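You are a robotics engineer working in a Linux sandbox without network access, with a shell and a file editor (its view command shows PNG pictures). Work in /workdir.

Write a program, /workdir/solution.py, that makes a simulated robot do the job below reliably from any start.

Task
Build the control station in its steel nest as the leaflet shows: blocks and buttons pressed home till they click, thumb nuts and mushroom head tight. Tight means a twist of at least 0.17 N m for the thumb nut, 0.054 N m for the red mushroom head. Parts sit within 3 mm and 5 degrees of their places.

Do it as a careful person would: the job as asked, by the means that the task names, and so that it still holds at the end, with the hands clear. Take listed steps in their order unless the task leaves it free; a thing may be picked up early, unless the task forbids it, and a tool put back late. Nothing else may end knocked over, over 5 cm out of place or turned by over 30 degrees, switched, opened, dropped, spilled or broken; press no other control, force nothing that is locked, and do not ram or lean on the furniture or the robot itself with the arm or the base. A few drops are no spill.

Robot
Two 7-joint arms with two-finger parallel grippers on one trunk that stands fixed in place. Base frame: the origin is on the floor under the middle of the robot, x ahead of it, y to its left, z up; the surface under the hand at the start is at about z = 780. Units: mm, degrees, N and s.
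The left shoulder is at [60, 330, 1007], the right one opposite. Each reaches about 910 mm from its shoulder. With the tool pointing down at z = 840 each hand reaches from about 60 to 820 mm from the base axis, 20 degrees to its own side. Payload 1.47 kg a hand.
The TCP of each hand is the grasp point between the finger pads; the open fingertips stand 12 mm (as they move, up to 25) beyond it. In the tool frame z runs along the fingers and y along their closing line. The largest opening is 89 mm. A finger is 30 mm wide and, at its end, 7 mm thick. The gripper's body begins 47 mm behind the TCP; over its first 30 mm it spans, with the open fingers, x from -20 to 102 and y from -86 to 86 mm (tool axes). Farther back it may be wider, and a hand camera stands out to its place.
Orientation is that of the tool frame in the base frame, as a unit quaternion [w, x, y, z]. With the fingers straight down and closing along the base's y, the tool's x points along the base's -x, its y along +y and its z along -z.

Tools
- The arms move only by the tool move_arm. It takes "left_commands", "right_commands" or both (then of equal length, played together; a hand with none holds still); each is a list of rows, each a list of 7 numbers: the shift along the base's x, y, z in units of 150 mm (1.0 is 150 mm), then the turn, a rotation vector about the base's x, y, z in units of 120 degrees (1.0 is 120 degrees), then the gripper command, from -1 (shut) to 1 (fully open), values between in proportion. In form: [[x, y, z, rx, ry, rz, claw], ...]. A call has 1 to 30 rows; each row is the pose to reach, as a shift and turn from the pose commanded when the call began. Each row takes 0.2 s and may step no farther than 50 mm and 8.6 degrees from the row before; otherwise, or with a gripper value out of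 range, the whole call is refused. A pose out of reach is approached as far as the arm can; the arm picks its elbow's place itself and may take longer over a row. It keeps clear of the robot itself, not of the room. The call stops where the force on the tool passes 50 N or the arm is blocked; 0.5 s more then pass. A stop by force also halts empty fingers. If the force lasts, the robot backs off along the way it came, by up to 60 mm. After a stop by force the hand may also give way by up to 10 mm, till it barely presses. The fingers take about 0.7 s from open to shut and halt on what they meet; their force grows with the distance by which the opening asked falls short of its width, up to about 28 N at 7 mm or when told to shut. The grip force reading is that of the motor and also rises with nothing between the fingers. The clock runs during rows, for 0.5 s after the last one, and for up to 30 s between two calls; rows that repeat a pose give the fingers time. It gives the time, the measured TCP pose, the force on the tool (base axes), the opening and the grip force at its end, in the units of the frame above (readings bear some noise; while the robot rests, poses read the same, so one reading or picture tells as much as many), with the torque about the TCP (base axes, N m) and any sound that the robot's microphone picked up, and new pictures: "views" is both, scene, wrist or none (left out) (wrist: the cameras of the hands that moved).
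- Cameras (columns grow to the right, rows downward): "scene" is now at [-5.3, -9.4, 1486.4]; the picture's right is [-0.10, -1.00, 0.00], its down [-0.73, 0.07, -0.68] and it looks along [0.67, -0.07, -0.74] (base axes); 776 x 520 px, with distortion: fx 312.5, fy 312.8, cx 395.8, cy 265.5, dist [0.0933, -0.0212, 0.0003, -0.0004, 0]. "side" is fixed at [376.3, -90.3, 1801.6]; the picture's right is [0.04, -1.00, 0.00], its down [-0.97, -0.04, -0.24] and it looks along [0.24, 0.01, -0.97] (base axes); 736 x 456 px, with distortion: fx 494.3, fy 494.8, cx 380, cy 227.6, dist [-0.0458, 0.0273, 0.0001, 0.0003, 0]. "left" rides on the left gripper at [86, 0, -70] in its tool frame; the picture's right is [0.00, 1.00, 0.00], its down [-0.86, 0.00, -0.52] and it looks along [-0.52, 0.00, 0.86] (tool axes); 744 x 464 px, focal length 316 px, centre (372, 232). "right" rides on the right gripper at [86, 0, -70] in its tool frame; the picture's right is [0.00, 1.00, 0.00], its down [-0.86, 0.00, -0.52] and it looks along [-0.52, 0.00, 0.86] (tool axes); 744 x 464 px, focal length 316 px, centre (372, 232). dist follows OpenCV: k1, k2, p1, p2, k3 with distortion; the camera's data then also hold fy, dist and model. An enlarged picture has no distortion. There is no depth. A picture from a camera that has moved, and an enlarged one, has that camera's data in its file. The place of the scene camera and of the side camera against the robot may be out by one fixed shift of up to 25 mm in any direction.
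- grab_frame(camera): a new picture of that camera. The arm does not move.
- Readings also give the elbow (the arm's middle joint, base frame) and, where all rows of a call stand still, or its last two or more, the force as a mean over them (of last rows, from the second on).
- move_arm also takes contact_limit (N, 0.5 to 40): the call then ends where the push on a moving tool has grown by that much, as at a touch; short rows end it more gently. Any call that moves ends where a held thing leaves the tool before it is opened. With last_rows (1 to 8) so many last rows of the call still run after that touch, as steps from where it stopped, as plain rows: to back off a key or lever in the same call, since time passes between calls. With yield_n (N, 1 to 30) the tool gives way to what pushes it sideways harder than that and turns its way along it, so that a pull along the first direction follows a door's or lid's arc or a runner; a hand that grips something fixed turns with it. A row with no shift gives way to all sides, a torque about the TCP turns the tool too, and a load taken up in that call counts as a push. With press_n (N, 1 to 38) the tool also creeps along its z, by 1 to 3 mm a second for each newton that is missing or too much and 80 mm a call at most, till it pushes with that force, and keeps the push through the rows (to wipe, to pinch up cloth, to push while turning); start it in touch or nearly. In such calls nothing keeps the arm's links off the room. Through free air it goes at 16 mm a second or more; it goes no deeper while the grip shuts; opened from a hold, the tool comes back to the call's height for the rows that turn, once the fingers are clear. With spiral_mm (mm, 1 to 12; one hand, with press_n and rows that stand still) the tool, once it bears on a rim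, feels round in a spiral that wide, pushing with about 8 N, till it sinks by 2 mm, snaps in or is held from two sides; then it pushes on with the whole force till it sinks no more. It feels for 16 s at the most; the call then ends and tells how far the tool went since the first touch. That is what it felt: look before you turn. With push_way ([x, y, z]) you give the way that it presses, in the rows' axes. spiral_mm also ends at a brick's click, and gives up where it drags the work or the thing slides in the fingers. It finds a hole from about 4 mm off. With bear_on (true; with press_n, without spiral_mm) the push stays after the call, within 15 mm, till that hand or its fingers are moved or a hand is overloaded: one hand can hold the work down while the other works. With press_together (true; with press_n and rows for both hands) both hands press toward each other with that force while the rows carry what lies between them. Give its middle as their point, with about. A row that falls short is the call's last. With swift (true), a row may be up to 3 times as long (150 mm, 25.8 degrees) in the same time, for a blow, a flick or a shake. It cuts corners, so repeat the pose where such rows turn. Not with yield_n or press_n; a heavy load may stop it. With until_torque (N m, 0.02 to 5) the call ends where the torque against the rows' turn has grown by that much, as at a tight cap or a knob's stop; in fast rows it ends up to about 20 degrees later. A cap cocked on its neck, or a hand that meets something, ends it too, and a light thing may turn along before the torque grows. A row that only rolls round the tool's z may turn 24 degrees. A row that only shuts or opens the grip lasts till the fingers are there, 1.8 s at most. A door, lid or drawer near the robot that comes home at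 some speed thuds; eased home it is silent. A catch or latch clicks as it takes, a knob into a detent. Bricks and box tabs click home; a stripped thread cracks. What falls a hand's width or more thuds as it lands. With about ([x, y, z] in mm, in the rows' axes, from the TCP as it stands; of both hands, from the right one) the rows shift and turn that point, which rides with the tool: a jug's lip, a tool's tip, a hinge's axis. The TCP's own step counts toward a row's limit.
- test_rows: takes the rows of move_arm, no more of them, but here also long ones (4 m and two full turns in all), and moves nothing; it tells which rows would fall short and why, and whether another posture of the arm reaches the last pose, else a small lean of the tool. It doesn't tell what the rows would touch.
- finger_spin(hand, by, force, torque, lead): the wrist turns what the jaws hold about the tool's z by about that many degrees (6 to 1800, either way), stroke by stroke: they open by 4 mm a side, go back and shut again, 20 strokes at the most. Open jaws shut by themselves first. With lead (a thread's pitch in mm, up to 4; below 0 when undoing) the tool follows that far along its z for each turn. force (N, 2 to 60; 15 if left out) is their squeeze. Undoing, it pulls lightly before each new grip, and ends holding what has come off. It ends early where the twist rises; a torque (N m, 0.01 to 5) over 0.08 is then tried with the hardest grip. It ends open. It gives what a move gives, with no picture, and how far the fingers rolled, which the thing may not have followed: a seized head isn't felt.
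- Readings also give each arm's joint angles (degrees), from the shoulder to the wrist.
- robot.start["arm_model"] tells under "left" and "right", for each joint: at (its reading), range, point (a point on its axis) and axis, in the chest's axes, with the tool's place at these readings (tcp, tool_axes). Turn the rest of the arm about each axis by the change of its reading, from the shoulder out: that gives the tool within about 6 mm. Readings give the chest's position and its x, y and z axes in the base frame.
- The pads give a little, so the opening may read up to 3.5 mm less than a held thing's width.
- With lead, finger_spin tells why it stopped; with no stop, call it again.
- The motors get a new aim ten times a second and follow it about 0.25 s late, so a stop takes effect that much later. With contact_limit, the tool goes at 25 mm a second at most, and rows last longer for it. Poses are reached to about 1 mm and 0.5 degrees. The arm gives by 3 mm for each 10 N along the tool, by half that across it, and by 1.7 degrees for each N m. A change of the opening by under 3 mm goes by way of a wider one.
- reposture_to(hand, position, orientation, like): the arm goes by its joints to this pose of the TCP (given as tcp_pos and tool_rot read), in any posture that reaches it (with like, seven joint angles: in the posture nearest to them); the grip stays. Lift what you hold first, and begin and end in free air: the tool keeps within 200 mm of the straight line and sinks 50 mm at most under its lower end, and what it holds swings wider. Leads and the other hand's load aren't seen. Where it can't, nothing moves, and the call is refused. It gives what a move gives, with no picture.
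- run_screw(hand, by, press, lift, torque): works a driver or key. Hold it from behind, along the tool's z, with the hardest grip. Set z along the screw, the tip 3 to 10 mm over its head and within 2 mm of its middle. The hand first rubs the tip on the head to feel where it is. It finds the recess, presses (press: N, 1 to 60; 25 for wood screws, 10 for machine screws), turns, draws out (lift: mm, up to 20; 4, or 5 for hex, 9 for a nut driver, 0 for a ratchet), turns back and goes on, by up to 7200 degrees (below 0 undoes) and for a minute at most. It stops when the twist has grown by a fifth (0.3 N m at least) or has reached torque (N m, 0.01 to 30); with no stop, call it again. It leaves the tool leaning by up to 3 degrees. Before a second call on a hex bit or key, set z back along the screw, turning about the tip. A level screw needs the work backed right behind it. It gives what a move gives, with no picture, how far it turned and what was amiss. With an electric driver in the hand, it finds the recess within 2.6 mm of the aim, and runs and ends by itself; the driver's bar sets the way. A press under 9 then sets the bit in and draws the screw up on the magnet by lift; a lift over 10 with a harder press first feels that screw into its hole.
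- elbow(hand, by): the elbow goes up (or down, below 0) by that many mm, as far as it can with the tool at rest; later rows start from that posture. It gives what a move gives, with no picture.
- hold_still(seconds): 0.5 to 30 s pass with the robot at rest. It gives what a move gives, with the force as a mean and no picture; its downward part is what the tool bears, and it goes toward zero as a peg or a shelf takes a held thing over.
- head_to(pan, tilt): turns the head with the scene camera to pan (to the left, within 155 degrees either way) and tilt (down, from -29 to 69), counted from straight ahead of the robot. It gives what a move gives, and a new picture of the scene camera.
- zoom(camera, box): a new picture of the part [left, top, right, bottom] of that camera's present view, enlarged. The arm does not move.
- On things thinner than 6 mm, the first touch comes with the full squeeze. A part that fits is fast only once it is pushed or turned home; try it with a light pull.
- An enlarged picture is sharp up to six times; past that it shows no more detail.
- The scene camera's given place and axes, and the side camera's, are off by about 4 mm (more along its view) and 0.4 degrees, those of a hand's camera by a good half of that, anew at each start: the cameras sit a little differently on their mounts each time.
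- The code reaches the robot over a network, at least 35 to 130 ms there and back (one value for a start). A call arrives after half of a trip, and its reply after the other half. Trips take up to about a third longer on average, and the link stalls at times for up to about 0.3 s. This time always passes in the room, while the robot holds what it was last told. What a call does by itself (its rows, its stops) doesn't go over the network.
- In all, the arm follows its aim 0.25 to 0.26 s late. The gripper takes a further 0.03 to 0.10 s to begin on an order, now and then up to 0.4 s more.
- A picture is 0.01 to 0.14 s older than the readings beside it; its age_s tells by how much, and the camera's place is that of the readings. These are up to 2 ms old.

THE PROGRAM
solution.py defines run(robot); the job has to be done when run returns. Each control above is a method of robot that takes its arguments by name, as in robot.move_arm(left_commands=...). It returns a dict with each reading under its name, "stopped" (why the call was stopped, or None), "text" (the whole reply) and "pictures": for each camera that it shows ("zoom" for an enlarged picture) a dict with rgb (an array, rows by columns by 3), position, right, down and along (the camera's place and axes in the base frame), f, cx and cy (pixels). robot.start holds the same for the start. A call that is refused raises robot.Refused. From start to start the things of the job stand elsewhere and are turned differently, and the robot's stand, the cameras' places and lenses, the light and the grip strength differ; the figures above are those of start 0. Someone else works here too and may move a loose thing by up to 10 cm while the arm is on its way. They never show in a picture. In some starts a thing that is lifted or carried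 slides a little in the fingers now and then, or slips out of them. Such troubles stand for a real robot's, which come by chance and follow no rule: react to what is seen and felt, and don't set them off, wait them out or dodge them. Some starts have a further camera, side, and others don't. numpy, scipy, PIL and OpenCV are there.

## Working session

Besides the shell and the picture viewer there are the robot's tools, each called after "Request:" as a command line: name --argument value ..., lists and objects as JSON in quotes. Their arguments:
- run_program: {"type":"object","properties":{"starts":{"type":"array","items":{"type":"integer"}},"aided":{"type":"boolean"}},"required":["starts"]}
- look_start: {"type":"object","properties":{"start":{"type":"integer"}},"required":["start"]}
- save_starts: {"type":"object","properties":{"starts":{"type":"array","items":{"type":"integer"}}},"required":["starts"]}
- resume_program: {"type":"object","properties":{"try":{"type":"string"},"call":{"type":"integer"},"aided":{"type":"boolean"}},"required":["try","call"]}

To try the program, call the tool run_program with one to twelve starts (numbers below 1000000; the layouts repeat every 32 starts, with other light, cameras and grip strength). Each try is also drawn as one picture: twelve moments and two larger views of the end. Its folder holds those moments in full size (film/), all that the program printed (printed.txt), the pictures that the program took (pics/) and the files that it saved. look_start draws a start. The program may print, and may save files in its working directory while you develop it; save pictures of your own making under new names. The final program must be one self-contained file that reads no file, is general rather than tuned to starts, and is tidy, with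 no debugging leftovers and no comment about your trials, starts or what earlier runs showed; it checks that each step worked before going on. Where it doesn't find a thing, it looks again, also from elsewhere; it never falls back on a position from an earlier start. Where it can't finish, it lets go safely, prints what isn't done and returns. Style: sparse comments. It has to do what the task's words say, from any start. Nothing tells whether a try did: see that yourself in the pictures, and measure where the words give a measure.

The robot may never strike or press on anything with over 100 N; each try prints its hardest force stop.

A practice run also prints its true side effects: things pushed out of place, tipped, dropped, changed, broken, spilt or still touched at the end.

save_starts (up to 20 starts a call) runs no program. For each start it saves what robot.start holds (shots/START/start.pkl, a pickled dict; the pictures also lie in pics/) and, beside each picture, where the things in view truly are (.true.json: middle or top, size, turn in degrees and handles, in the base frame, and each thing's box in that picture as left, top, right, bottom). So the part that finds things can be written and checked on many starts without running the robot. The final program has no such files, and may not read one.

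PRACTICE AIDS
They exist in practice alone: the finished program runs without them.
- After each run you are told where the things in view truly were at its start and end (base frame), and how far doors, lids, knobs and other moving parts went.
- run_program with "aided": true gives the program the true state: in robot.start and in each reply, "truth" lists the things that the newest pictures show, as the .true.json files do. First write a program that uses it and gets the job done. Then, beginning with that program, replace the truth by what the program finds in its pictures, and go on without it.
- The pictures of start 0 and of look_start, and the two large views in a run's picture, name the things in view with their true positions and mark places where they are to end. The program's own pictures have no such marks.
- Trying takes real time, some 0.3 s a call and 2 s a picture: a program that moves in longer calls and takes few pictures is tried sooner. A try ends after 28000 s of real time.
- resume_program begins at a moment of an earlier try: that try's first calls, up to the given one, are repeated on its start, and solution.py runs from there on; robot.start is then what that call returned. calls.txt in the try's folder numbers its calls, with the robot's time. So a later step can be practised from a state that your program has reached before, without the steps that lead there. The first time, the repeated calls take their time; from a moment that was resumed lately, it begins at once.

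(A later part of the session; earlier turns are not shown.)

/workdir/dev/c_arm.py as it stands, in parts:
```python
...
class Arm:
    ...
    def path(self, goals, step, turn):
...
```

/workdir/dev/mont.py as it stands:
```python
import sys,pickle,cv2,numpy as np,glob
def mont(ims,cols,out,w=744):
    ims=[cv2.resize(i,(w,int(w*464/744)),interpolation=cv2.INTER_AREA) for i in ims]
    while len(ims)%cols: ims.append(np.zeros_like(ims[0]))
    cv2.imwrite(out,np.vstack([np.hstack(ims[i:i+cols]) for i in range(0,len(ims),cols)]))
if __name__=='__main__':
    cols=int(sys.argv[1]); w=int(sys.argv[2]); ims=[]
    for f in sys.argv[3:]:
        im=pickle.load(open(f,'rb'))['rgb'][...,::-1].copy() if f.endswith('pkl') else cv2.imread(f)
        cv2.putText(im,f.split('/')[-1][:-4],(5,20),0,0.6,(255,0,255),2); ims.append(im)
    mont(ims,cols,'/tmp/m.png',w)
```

View /tmp/m.png

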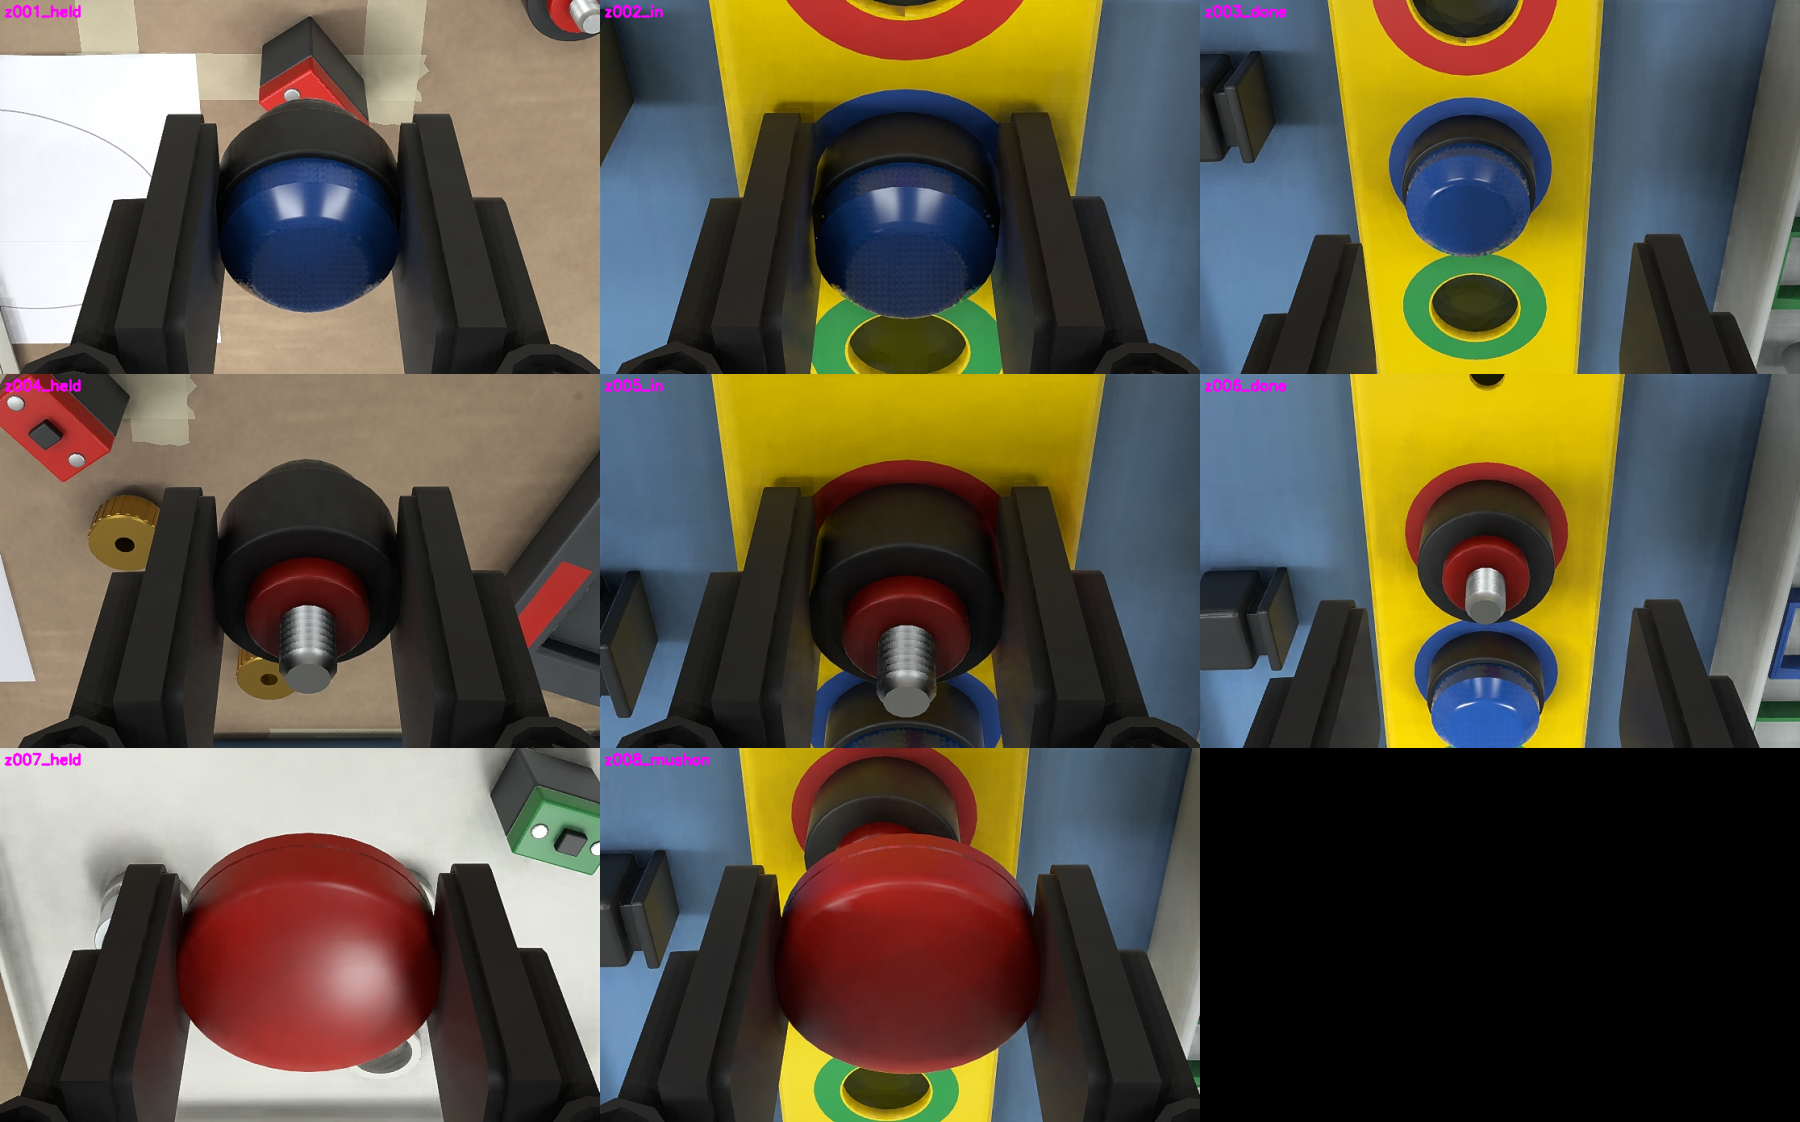

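```bash
cd /workdir; cat > /tmp/o.py <<'E'
import pickle,numpy as np,glob
np.set_printoptions(suppress=True,linewidth=200,precision=1)
for f in sorted(glob.glob('runs/01[01]*/log.pkl'))[:4]:
    log,T=pickle.load(open(f,'rb')); print(f)
    for h in('left','right'):
        L=[p for p in log if p['hand']==h]
        D=np.array([np.array(p['position'])-p['tcp']-p['R']@[86,0,-70] for p in L])
        print(h); print(np.array([p['tcp'] for p in L]).T.round()); print(np.array([np.degrees(np.arctan2(-p['R'][1,0],-p['R'][0,0])) for p in L]).round()); print(D.T)
E
python3 /tmp/o.py
```

```text
runs/010_start3/log.pkl
left
[[ 530.  589.  590.  530.  511.  572.  569.  510.  530.  588.  378.  378.  378.  719.  719.  735.  720.  698.]
 [ 479.  480.  300.  299.  128.  131.  150.  152.  352.  351.  251.  250.  250.  202.  201.  189.  202.  189.]
 [1098. 1099. 1101. 1102. 1102. 1100. 1099. 1098. 1100. 1100.  900.  900.  900.  886.  921.  886.  920.  871.]]
[ -90.  -90.  -90.  -90.  -90.  -90.   90.   90.   90.   90.   90.   90.   90.   60.  130. -130.  -60.  -60.]
[[-0.4  0.3 -0.1 -0.   0.  -0.2 -0.3 -0.2 -0.5  0.  -0.3 -0.3 -0.2 -0.1 -0.1  0.   0.4 -0.1]
 [ 0.2  0.   0.1  0.3  0.4  0.1  0.9  0.6  0.3  0.9  0.9  1.   1.   0.7  0.7  0.1 -0.   0.1]
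 [ 0.9  0.1  0.  -0.1 -0.2 -0.1  0.3  0.6  0.3  0.2  0.1 -0.  -0.  -0.2 -0.2 -0.2  0.1 -0.1]]
right
[[ 530.  591.  591.  530.  510.  570.  570.  510.  529.  590.  380.  380.  380.  465.  464.  480.  464.  442.]
 [-480. -480. -299. -300. -129. -130. -151. -150. -350. -349. -251. -251. -251. -263. -263. -276. -263. -276.]
 [1101. 1100. 1101. 1100. 1099. 1097. 1102. 1100. 1102. 1100.  901.  901.  901.  896.  931.  896.  931.  881.]]
[  90.   90.   90.   90.   90.   90.  -90.  -90.  -90.  -90.  -90.  -90.  -90.   60.  130. -130.  -60.  -60.]
[[-0.8 -0.2 -0.4 -0.5 -0.5 -0.8 -0.3 -0.5 -0.4 -0.5 -0.3 -0.2 -0.2 -0.2 -0.7 -0.2 -0.4 -0. ]
 [ 1.6  2.   1.7  2.   1.7  2.   1.4  1.3  1.4  1.   1.4  1.4  1.4  1.7  1.7  1.3  1.3  1.2]
 [ 1.2  0.8  2.   1.2  1.6  2.9  1.8  2.2  1.8  1.9  1.6  1.6  1.6  1.8  1.8  1.9  1.9  1.8]]
runs/011_start0/log.pkl
left
[[ 530.  589.  590.  531.  510.  570.  570.  511.  530.  590.  379.  379.  379.  667.  669.  684.  668.  647.]
 [ 480.  479.  301.  300.  130.  130.  150.  152.  351.  350.  250.  250.  250.  263.  264.  251.  264.  251.]
 [1101. 1100. 1100. 1101. 1101. 1099. 1100. 1100. 1100. 1099.  899.  899.  899.  889.  926.  890.  926.  875.]]
[ -90.  -90.  -90.  -90.  -90.  -90.   90.   90.   90.   90.   90.   90.   90.   60.  130. -130.  -60.  -60.]
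[[-0.1  0.6  0.4  0.1  0.3  0.1  0.6  0.4  0.4  0.5  0.6  0.6  0.6  0.7  0.   0.1  0.5  0.6]
 [-0.7 -0.3 -0.1 -0.4 -0.5 -0.4  0.4 -0.2  0.   0.2  0.3  0.3  0.4  0.7  0.2 -0.1 -0.1 -0.4]
 [ 1.5 -0.   0.3  0.1  0.2  0.6  0.4  0.1  0.1  0.3  0.1  0.1  0.1  0.   0.   0.1 -0.3 -0. ]]
right
[[ 529.  590.  590.  531.  508.  570.  571.  510.  530.  590.  380.  381.  381.  736.  736.  751.  736.  714.]
 [-482. -480. -298. -299. -130. -130. -150. -150. -350. -349. -251. -251. -251. -411. -412. -425. -412. -425.]
 [1099. 1100. 1101. 1100. 1101. 1100. 1100. 1100. 1101. 1100.  902.  902.  902.  896.  931.  895.  930.  881.]]
[  90.   90.   90.   90.   90.   90.  -90.  -90.  -90.  -90.  -90.  -90.  -90.   60.  130. -130.  -60.  -60.]
[[ 1.3  1.6  1.9  1.5  1.8  1.4  1.3  1.6  1.5  1.5  1.5  1.4  1.4  1.7  1.5  1.5  1.8  2.1]
 [ 0.4  0.3 -0.3  0.5  0.4 -0.  -0.3 -0.5 -0.1 -0.7 -0.4 -0.5 -0.5  0.1  0.3 -0.5 -0.5 -0.5]
 [ 3.1  1.9  1.7  1.6  1.9  2.1  1.6  1.8  1.9  1.7  1.6  1.6  1.6  1.4  1.8  1.7  1.4  1.5]]
runs/011_start1/log.pkl
left
[[ 530.  590.  590.  530.  510.  570.  571.  511.  531.  591.  381.  381.  381.  580.  579.  595.  579.  558.]
 [ 480.  480.  299.  299.  130.  131.  150.  151.  350.  349.  250.  250.  250.  314.  315.  302.  315.  302.]
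 [1100. 1099. 1100. 1100. 1099. 1099. 1100. 1100. 1101. 1100.  901.  901.  901.  890.  925.  890.  925.  874.]]
[ -90.  -90.  -90.  -90.  -90.  -90.   90.   90.   90.   90.   90.   90.   90.   60.  130. -130.  -60.  -60.]
[[-0.1 -0.3  0.   0.1 -0.3 -0.2 -0.1  0.4 -0.6  0.1 -0.1 -0.1 -0.1  0.1 -0.6 -0.3  0.1  0.3]
 [ 0.2  0.1  0.4  0.   0.3  0.   0.9  0.8  0.7 -0.1  0.4  0.5  0.5  0.7  0.3  0.4  0.1  0.3]
 [-0.4  0.2  0.1 -0.8  0.   0.5  0.3  0.1 -0.  -0.3 -0.2 -0.2 -0.2 -0.  -0.1 -0.2  0.   0.1]]
right
[[ 530.  590.  590.  531.  510.  570.  570.  511.  529.  589.  381.  381.  381.  536.  536.  552.  536.  514.]
 [-480. -480. -300. -300. -129. -131. -150. -151. -351. -350. -250. -250. -250. -374. -374. -387. -375. -386.]
 [1100. 1100. 1100. 1101. 1100. 1100. 1100. 1099. 1100. 1100.  900.  900.  900.  896.  931.  896.  931.  881.]]
[  90.   90.   90.   90.   90.   90.  -90.  -90.  -90.  -90.  -90.  -90.  -90.   60.  130. -130.  -60.  -60.]
[[-0.1 -0.6 -0.4 -0.1 -0.2 -0.4  0.1 -0.   0.1 -0.   0.1 -0.  -0.   0.  -0.3 -0.4  0.1 -0.1]
 [ 1.8  1.9  1.5  2.1  1.6  1.8  1.4  1.1  1.4  1.   1.3  1.3  1.3  2.   1.8  1.4  1.2  1.5]
 [ 1.4  2.1  1.8  1.7  1.4  1.6  1.6  2.2  2.   1.6  1.6  1.6  1.6  1.6  2.2  2.   1.6  1.7]]
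runs/011_start11/log.pkl
left
[[ 530.  591.  591.  528.  514.  569.  570.  510.  534.  590.  376.  376.  376.  576.  582.  596.  581.  558.]
 [ 478.  479.  303.  297.  128.  132.  150.  150.  351.  349.  248.  248.  248.  416.  414.  404.  417.  402.]
 [1099. 1100. 1102. 1100. 1102. 1098. 1100. 1099. 1099. 1101.  901.  901.  901.  888.  926.  891.  925.  874.]]
[ -90.  -90.  -90.  -90.  -90.  -90.   90.   90.   90.   90.   90.   90.   90.   60.  130. -130.  -60.  -60.]
[[-0.8 -0.4 -0.2 -0.5 -0.1 -0.2 -0.3 -0.2 -0.3 -0.  -0.  -0.1 -0.1  0.2 -0.3 -0.7 -0.2 -0. ]
 [-0.3 -0.4 -0.7 -0.6 -0.5 -0.7 -0.1 -0.1 -0.3 -0.6  0.1  0.1  0.1 -0.2 -0.2 -0.6 -0.6 -0.5]
 [-0.7 -0.5  0.  -0.1  0.4  1.   0.5 -0.2 -0.   1.6  0.1  0.1  0.1  0.2  0.1  0.1  0.2 -0.1]]
right
[[ 531.  588.  586.  534.  514.  570.  570.  512.  527.  590.  382.  382.  382.  641.  641.  658.  640.  619.]
 [-482. -480. -298. -300. -129. -130. -150. -148. -348. -351. -252. -252. -252.  -90.  -89. -103.  -90. -103.]
 [1103. 1100. 1096. 1103. 1094. 1102. 1100. 1101. 1100. 1098.  900.  900.  900.  894.  931.  897.  931.  880.]]
[  90.   90.   90.   90.   90.   90.  -90.  -90.  -90.  -90.  -90.  -90.  -90.   60.  130. -130.  -60.  -60.]
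[[-1.3 -1.  -1.2 -0.8 -1.2 -1.1 -0.8 -1.1 -0.7 -1.2 -0.9 -0.9 -0.9 -0.7 -1.4 -0.8 -0.9 -1.2]
 [-0.8 -0.8 -0.8 -0.9 -0.7 -1.  -1.9 -1.5 -1.6 -1.8 -1.2 -1.2 -1.2 -1.  -1.1 -1.8 -1.9 -1.7]
 [ 1.   1.6  1.7  0.9  2.1  1.6  1.5  1.1  1.8  2.1  2.   2.   2.   2.2  2.1  1.3  1.9  1.9]]
```

```bash
cd /workdir; cat > /tmp/o2.py <<'E'
import pickle,numpy as np,glob,sys,cv2
sys.path.insert(0,'dev'); from mont import mont
ims=[]
for f in sorted(glob.glob('runs/01[01]*/log.pkl')):
    log,T=pickle.load(open(f,'rb'))
    for i in(2,4,20,22): ims.append(log[i]['rgb'][...,::-1].copy())
mont(ims,4,'/tmp/m.png',480)
E
python3 /tmp/o2.py
```

```text
(no output)
```

View /tmp/m.png

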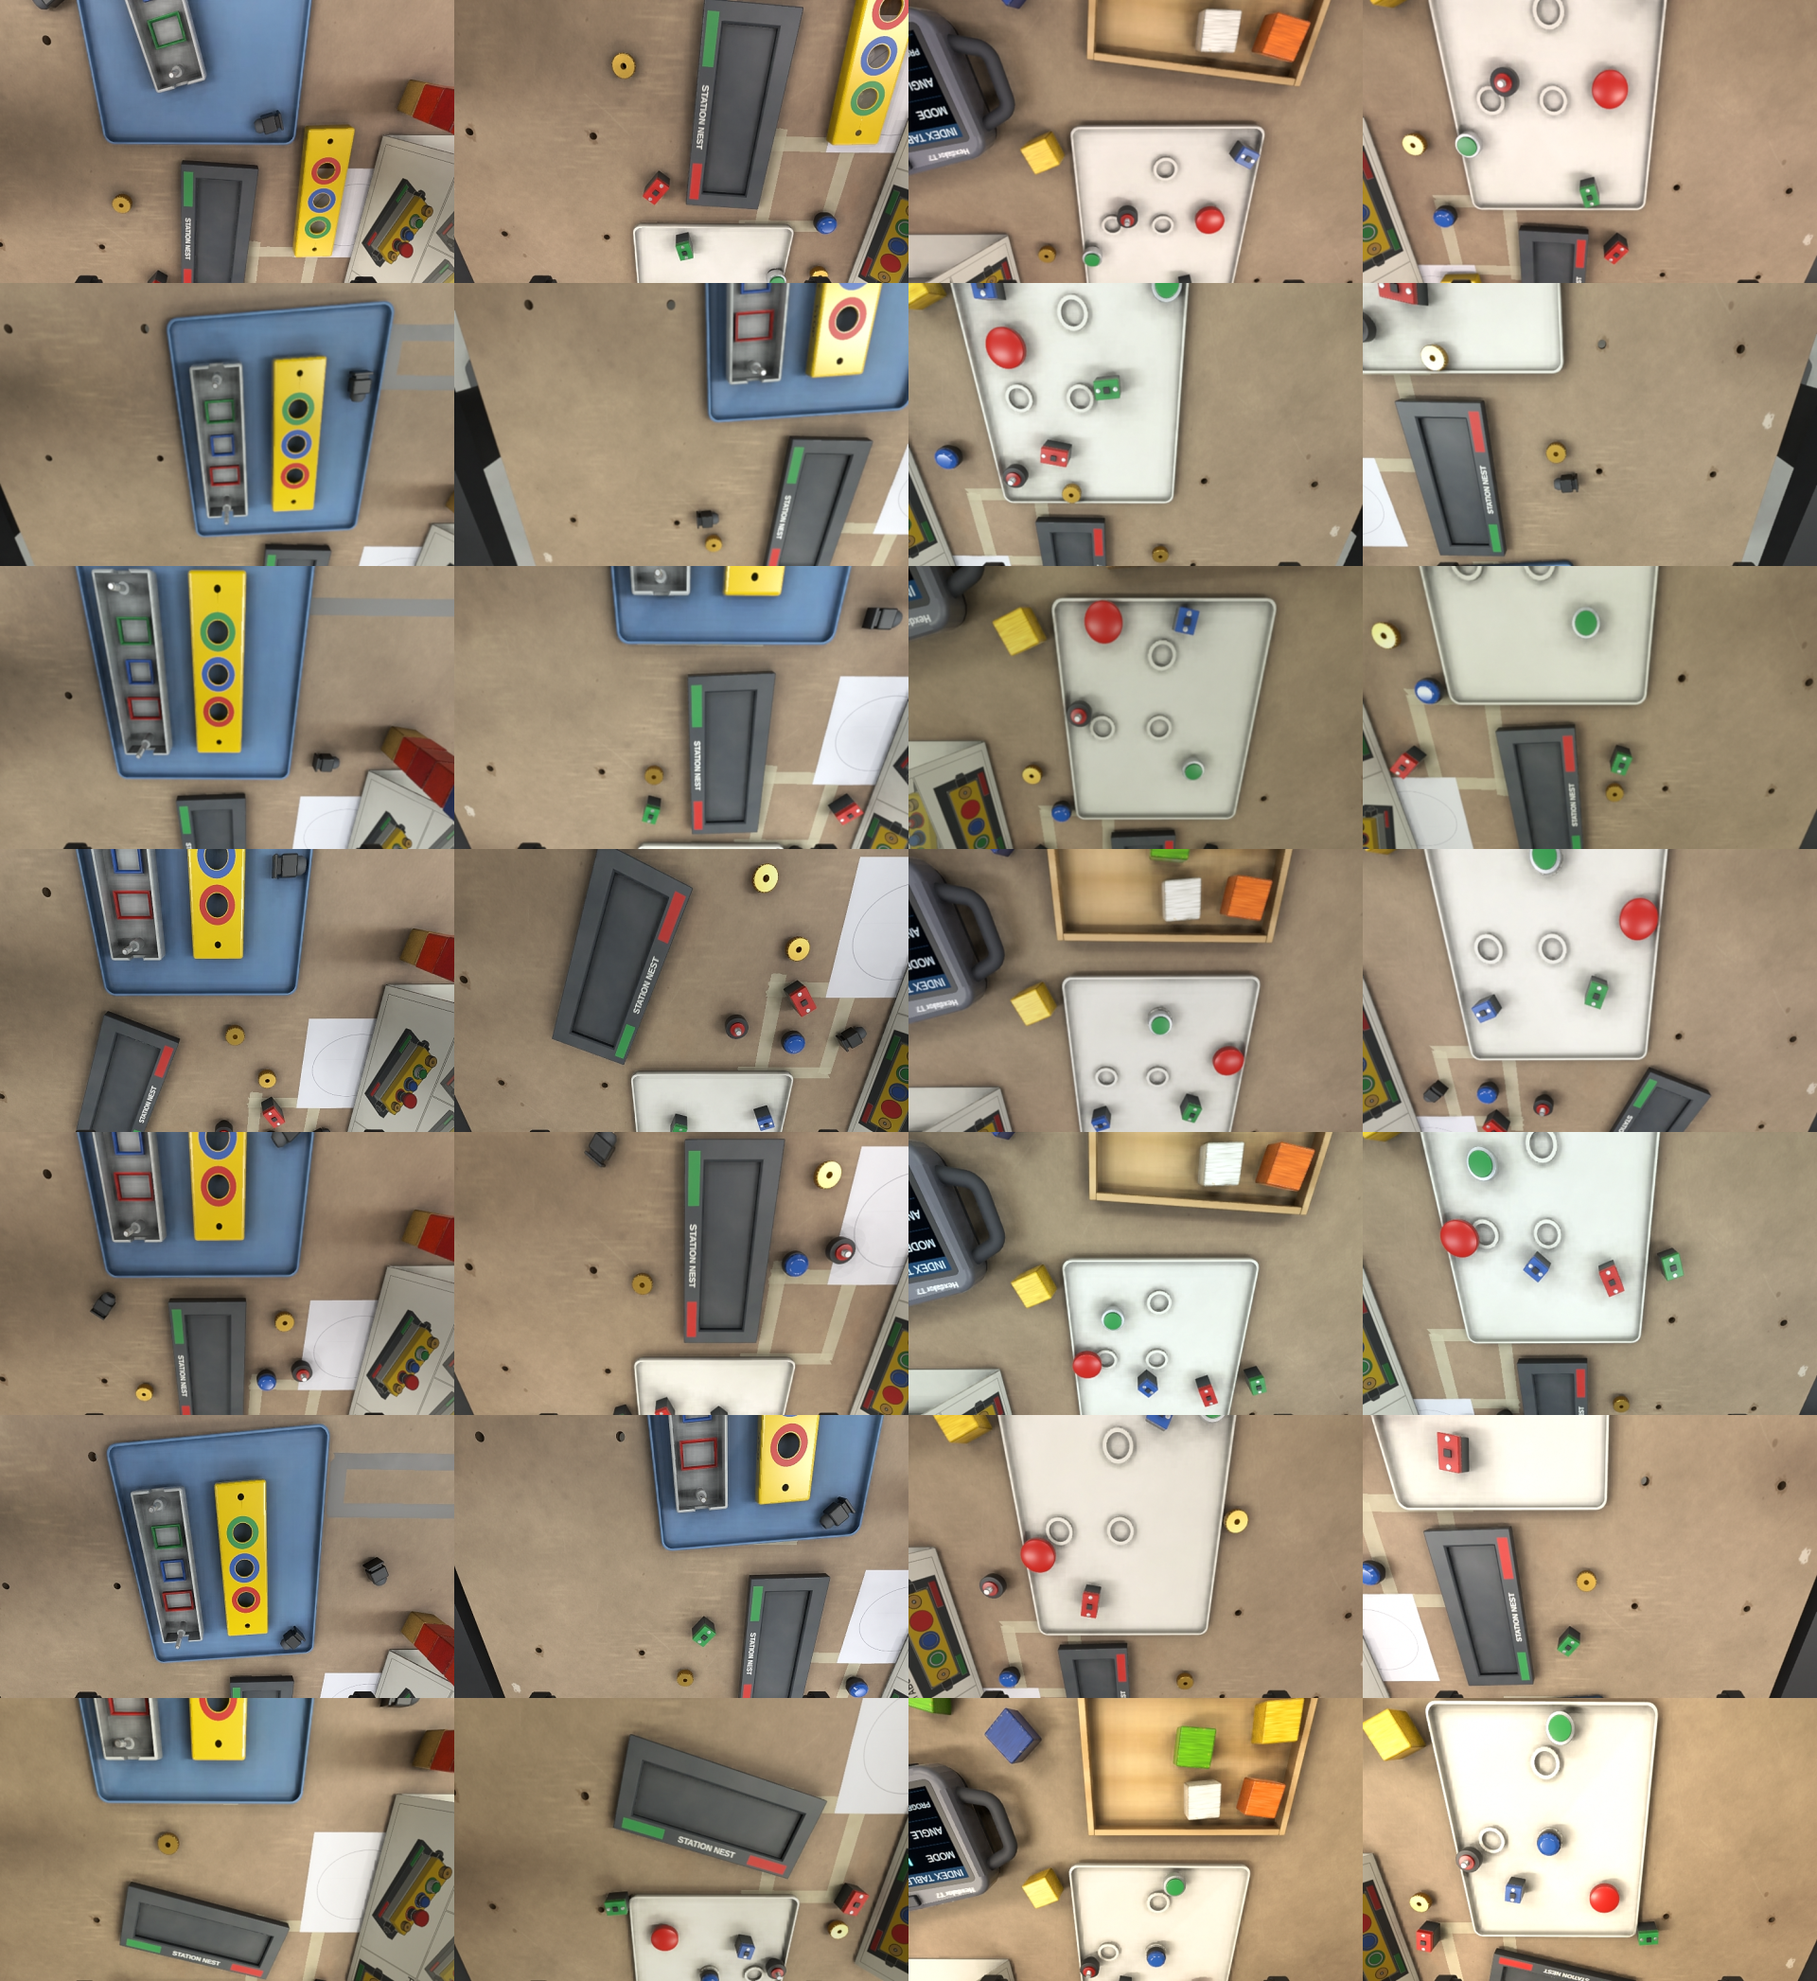

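```bash
cd /workdir; cat dev/dims.py; ls runs/004_start15 runs/005_start15 runs/006_start15; python3 dev/mont.py 4 480 runs/003_start0/z0{01,03,11,12,14,15,16,17,18,19,20,21,23,27,28,29,30,31,32,35}*.pkl
```

```text
from geo0 import *
from tri import L
import mont,sys
from scipy.optimize import least_squares
FX=np.array([[0,0,1],[1,0,0],[0,1,0.]])
def cover(d):
    m=Model(); m.solid(-95,95,-28,28,0,22)
    for x in(-d['pitch'],0,d['pitch']): m.circle(x,0,22,d['ro'],32); m.circle(x,0,22,d['ri'],32)
    for x in(-d['hx'],d['hx']): m.circle(x,0,22,d['hr'],16)
    return m
def box(d):
    m=Model(); H=d['H']; w=d['w']
    for sy in(-1,1): m.solid(-95,95,*sorted([sy*28,sy*(28-w)]),0,H); m.line((-95,sy*d['W'],H),(95,sy*d['W'],H),20); m.line((-90,sy*(28-w),H),(90,sy*(28-w),H),20)
    for sx in(-1,1):
        m.cone(sx*d['sx'],0,3,d['ph'],d['pr'],rings=(0,1)); m.cone(sx*d['sx'],0,d['ph'],64,d['sr'],rings=(0,0)); m.circle(sx*d['sx'],0,66,d['st'])
        for sy in(-1,1):
            m.line((sx*d['Lh'],sy*9,H),(sx*d['Lh'],sy*26,H));m.line((sx*(95-w),sy*9,H),(sx*(95-w),sy*25,H)); m.solid(*sorted([sx*95,sx*(95-w)]),*sorted([sy*8,sy*28]),0,H)
            m.line((sx*(95-w),sy*d['slot'],18),(sx*(95-w),sy*d['slot'],H-3))
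        m.line((sx*(95-w),-7,d['slz']),(sx*(95-w),7,d['slz']))
    for x,l in((-d['pitch'],27),(0,22),(d['pitch'],32)):
        e=d['e']; m.rect(x-10-e,x+10+e,-l/2-e,l/2+e,d['sh']); m.solid(x-10-e,x+10+e,-l/2-e,l/2+e,0,d['sh']-.5)
    return m
def nest(d):
    m=Model(); m.box(-115,115,-50,50,0,18,12)
    m.rect(d['a'],d['b'],d['c'],d['d'],18); m.rect(-d['b'],-d['a'],d['c'],d['d'],18); m.rect(-d['px'],d['px'],-d['py'],d['py'],18,14)
    return m
def gland(d):
    m=Model(); m.box(-16,d['f'],-10,10,0,20); m.box(d['f'],d['n'],-d['nw'],d['nw'],10-d['nw'],10+d['nw']); m.box(d['n'],d['b'],-10,10,0,20)
    m.cone(0,10,d['b'],d['c'],d['r'],F=FX,rings=(0,0)); m.cone(0,10,d['c'],16,d['r'],d['r2'],F=FX,rings=(0,1)); return m
def nut(d):
    m=Model(); m.cone(0,0,d['z0'],16,d['r']); m.circle(0,0,16,d['h']); return m
def block(l):
    def f(d):
        m=Model(); m.box(-10,10,-l/2,l/2,0,d['b']); m.box(-10,10,-l/2,l/2,d['b'],d['t']); m.box(-d['p'],d['p'],-d['p'],d['p'],d['t'],35,4)
        for s in(-1,1): m.circle(0,s*(l/2-d['s']),d['sz'],d['sr'],12)
        return m
    return f
def run(d):
    m=Model(); m.cone(0,0,0,d['a'],11); m.cone(0,0,d['a'],d['b'],14.5); m.cone(0,0,d['b'],d['t'],d['r']); return m
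def lens(d):
    m=Model(); m.cone(0,0,0,d['a'],11); m.cone(0,0,d['a'],d['b'],14.5); m.cone(0,0,d['b'],d['c'],d['r'],rings=(1,0));m.cone(0,0,d['c'],28.5,d['r'],d['r2']); return m
def stop(d):
    m=Model(); m.cone(0,0,0,d['a'],11); m.cone(0,0,d['a'],d['b'],14.5); m.cone(0,0,d['b'],d['c'],d['r']);m.cone(0,0,d['c'],37,d['r2'],rings=(1,0)); m.circle(0,0,38,d['r3']); return m
def mush(d):
    m=Model(); m.cone(0,0,d['a'],d['b'],20); return m
O=dict(
 cover=(cover,dict(pitch=42,ro=18.5,ri=12,hx=80,hr=3.5),[668,264,784,-86],[1,3,4,5,7,8,9,10],'left'),
 box=(box,dict(H=32,w=3,W=28,Lh=95,sx=80,ph=33,pr=5.5,sr=3,st=2.2,slot=7.5,slz=15,pitch=42,e=3,sh=9),[578,258,784,-86],[1,2,3,4,5,6,11,12,13],'left'),
 nest=(nest,dict(a=55,b=105,c=-45,d=-33,px=97.5,py=30.5),[690,-20,780,-91],[20,21,22],'left'),
 gland=(gland,dict(f=-13.3,n=-9.6,nw=7,b=6.5,c=12,r=8.5,r2=6),[543,-26,780,5],[14,15,16,17],'left'),
 nut=(nut,dict(z0=4,r=12,h=3.2),[554,-70,780,0],[18,19],'left'),
 green=(block(27),dict(b=24,t=32,p=3,s=4.5,sz=33,sr=2.2),[624,-319,784,-85],[23,24],'right'),
 red=(block(32),dict(b=24,t=32,p=3,s=4.5,sz=33,sr=2.2),[692,-241,784,78],[25,26],'right'),
 blue=(block(22),dict(b=24,t=32,p=3,s=4.5,sz=33,sr=2.2),[736,-412,784,-179],[33,34],'right'),
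 run=(run,dict(a=10,b=22,t=25.5,r=11.3),[563,-413,784,0],[27,28],'right'),
 lens=(lens,dict(a=10,b=20,c=24,r=13,r2=8.5),[832,-234,780,0],[35,36],'right'),
 stop=(stop,dict(a=10,b=22,c=26,r=8.7,r2=4,r3=3),[749,-210,784,0],[31,32],'right'),
 mush=(mush,dict(a=6,b=17),[731,-358,784,0],[29,30],'right'))
def solve(names,mount,free_mount,free_dims,rngs,poses,D):
    V={n:View(L(n)) for k in names for n in O[k][3]}
    def unpack(x):
        m=mount+(x[:len(mount)] if free_mount else 0); i=len(mount); out={}
        for k in names:
            q=poses[k]+np.r_[x[i:i+2],0,x[i+2]]; i+=3; d=dict(D[k])
            for a in d: d[a]+=x[i]*free_dims; i+=1
            out[k]=(q,d)
        return m,out
    x=np.zeros(len(mount)+sum(3+len(D[k]) for k in names))
    for rng in rngs:
        m,out=unpack(x); obs=[]
        for v in V.values(): v.set(m)
        for k in names:
            q,d=out[k]; M=O[k][0](d); R=rz(q[3])
            for n in O[k][3]:
                v=V[n]; eye=R.T@(v.p-q[:3]); P,T=M.edges(eye); vis=M.visible(P,eye)
                sc=v.f/np.linalg.norm(eye); u,nn,w=match(v,P@R.T+q[:3],T@R.T,max(3,int(rng*sc))); obs.append((k,n,u,nn,w*vis/sc))
        def res(x):
            m,out=unpack(x); r=[x*.02]
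            for v in V.values(): v.set(m)
            Ms={k:O[k][0](out[k][1]) for k in names}
            for k,n,u,nn,w in obs:
                q=out[k][0]; R=rz(q[3]); P,T=Ms[k].edges(R.T@(V[n].p-q[:3])); r.append((((V[n].proj(P@R.T+q[:3])-u)*nn).sum(1)*w)[w>0])
            return np.concatenate(r)
        s=least_squares(res,x,loss='cauchy',f_scale=rng/4,max_nfev=6,diff_step=None); x=s.x
    print('med res',np.median(abs(s.fun)).round(3))
    m,out=unpack(x)
    for k in names: poses[k],D[k]=out[k]
    return m
def show(items,mount,poses,D,cols=2,w=900):
    ims=[]
    for k,n in items:
        v=View(L(n),mount[O[k][4]]); ims.append(draw(v,O[k][0](D[k]),poses[k][:3],rz(poses[k][3]),k=2))
    mont.mont(ims,cols,'/tmp/m.png',w)
if __name__=='__main__':
    import pickle
    poses={k:np.array(O[k][2],float) for k in O}; D={k:dict(O[k][1]) for k in O}
    ml=solve(['cover'],np.zeros(6),1,0,[8,6,4,3],poses,D); print(ml.round(2))
    ml=solve(['cover'],ml,1,1,[3,2,1],poses,D); print(ml.round(2))
    ml=solve(['cover','box','nest'],ml,1,1,[3,2,1.5,1,.8],poses,D); print(ml.round(2))
    solve(['gland','nut'],ml,0,1,[2,1.5,1,.6],poses,D)
    for k in('cover','box','nest','gland','nut'): print(k,poses[k].round(2),{a:round(float(b),2) for a,b in D[k].items()})
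    pickle.dump((ml,poses,D),open('/tmp/d.pkl','wb'))
    show([('box',1),('box',12),('cover',8),('nest',21),('gland',16),('nut',18)],dict(left=ml),poses,D)
runs/004_start15:
calls.txt
film.png
g000.pkl
g020.pkl
g029.pkl
g040.pkl
g056.pkl
g089.pkl
printed.txt
r001.pkl
r002.pkl
r003.pkl
r004.pkl
r005.pkl
r006.pkl
r007.pkl
solution.py
z001_side.pkl
z002_side.pkl
z003_side.pkl
z004_side.pkl
z005_side.pkl
z006_side.pkl
z007_side.pkl

runs/005_start15:
calls.txt
film.png
printed.txt
solution.py
z001_boxheld.pkl
z002_boxin.pkl
z003_held.pkl
z004_blockin.pkl
z005_held.pkl
z006_blockin.pkl

runs/006_start15:
calls.txt
film.png
printed.txt
solution.py
z001_held.pkl
z002_glandin.pkl
z003_held.pkl
z004_glandin.pkl
z005_held.pkl
z006_coveron.pkl
```

View /tmp/m.png

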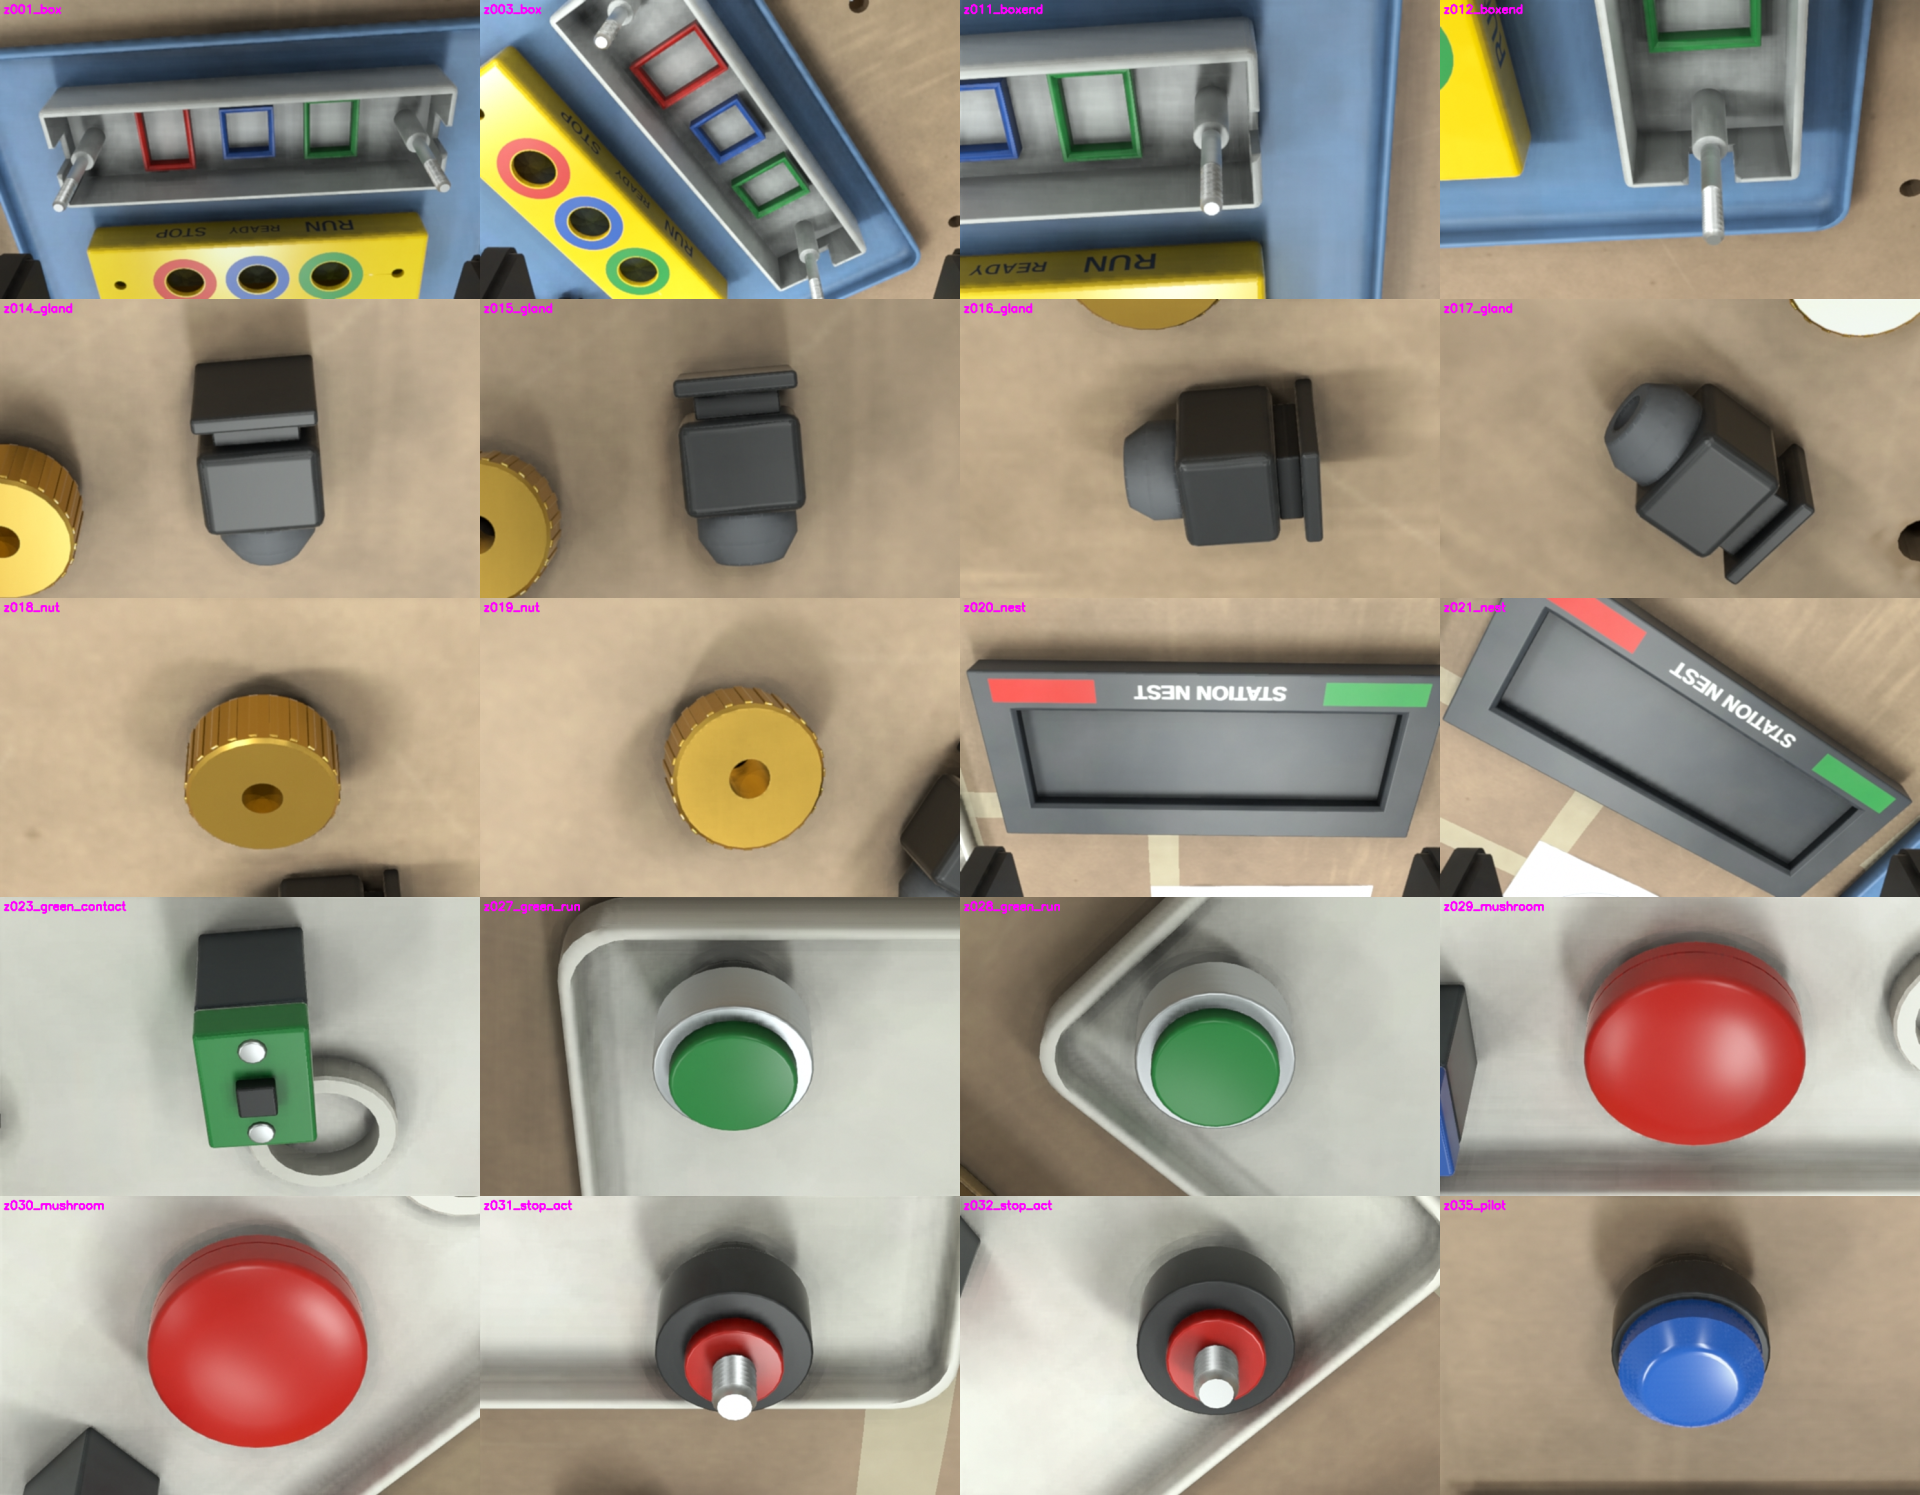

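```bash
cd /workdir; python3 dev/mont.py 3 620 runs/004_start15/z00*.pkl runs/004_start15/g056.pkl runs/004_start15/g020.pkl; python3 - <<'E'
import pickle
p=pickle.load(open('/workdir/runs/004_start15/z001_side.pkl','rb')); print({k:v for k,v in p.items() if k not in('rgb','truth')})
p=pickle.load(open('/workdir/runs/004_start15/r001.pkl','rb')); print(type(p), p if not isinstance(p,dict) else {k:v for k,v in p.items() if k not in('rgb','truth','text')})
E
cat dev/e3.py | head -30
```

```text
{'position': array([ 400.9,  179.9, 1020.1]), 'right': array([ 1.0e+00, -3.3e-03,  7.0e-04]), 'down': array([-7.e-04,  4.e-04,  1.e+00]), 'along': array([-3.3e-03, -1.0e+00,  4.0e-04]), 'f': 1094.3, 'cx': 370.3, 'cy': 232.0, 'age_s': 0.12, 'tcp': array([ 400. ,   75.6, 1057.1]), 'R': array([[ 1.76824496e-03,  9.99995002e-01, -2.62088088e-03],
       [ 5.17177165e-01, -3.15765168e-03, -8.55872542e-01],
       [-8.55876541e-01,  1.57932563e-04, -5.17180164e-01]]), 'hand': 'left', 'w': 88.6}
<class 'dict'> {'stopped': None, 'clock': 11.4, 'left_tcp_pos': [400.0, 75.6, 1057.1], 'left_tool_rot': [0.347, 0.617, 0.615, -0.348], 'left_contact_force': [0.6, 0.2, 0.7], 'left_mean force': [0.06, 0.11, 0.12], 'left_wrist_torque': [0.01, -0.04, 0.02], 'left_gripper_width': 88.6, 'left_grip_force': 0.0, 'left_joint angles': [11.4, -22.6, 0.3, 140.4, 65.9, 66.9, 70.4], 'left_elbow': [-2.3, 344.7, 1300.6], 'right_tcp_pos': [399.1, -150.3, 1000.3], 'right_tool_rot': [-0.001, 0.708, 0.706, 0.001], 'right_contact_force': [0.0, -0.4, 0.1], 'right_mean force': [-0.06, 0.13, -0.06], 'right_wrist_torque': [0.0, -0.01, 0.01], 'right_gripper_width': 88.8, 'right_grip_force': 0.0, 'right_joint angles': [45.5, -18.5, -15.6, 129.4, -5.2, 68.4, -57.4], 'right_elbow': [38.3, -370.4, 1298.2], "right joints allow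 a turn about the tool's z of": [240.0, -170.0], 'chest position': [0.1, -0.1, 1007.1], 'chest axes': [[1.0, 0.0, 0.0], [0.0, 1.0, 0.0], [0.0, 0.0, 1.0]], 'head pan, tilt': [15.0, 53.1], 'pictures': None}
def run(robot):
    x=X(robot); T=list(x.truth)
    def get(n,i=0): t=[t for t in T if n in t['name']][i]; return np.array(t['centre']),t['yaw']
    x.go('right',[300,-450,1000],rz(-60)@DOWN)
    N,ny=get('nest'); B,by=get('box'); h='left'
    pick(x,h,B[:2],90,784+17,56,76)
    x.zoom(h,x.pose(h)[0]+[0,0,-20],80,'boxheld')
    over(x,h,N[:2],90,798+17+22+4)
    probe(x,h,12,2,12)
    x.rel(h,w=72,hold=2); x.rel(h,(0,0,90),3); x.zoom(h,N+[0,0,15],80,'boxin'); print([t for t in x.robot.grab_frame(camera='left')['truth'] if 'box' in t['name'] or 'nest' in t['name']])
    for n,dy in(('green contact',42),('red contact',-42)):
        P,y=get(n); pick(x,h,P[:2],(y+90)%180,780+20,20,40)
        x.zoom(h,x.pose(h)[0]+[0,0,-25],30,'held')
        over(x,h,N[:2]+[0,dy],180,788+11+20+25.4+4)
        probe(x,h,14,1.5,25)
        x.rel(h,w=28,hold=2); x.rel(h,(0,0,90),3); x.zoom(h,N+[0,0,15],80,'blockin'); print([t for t in x.robot.grab_frame(camera='left')['truth'] if n in t['name']])
```

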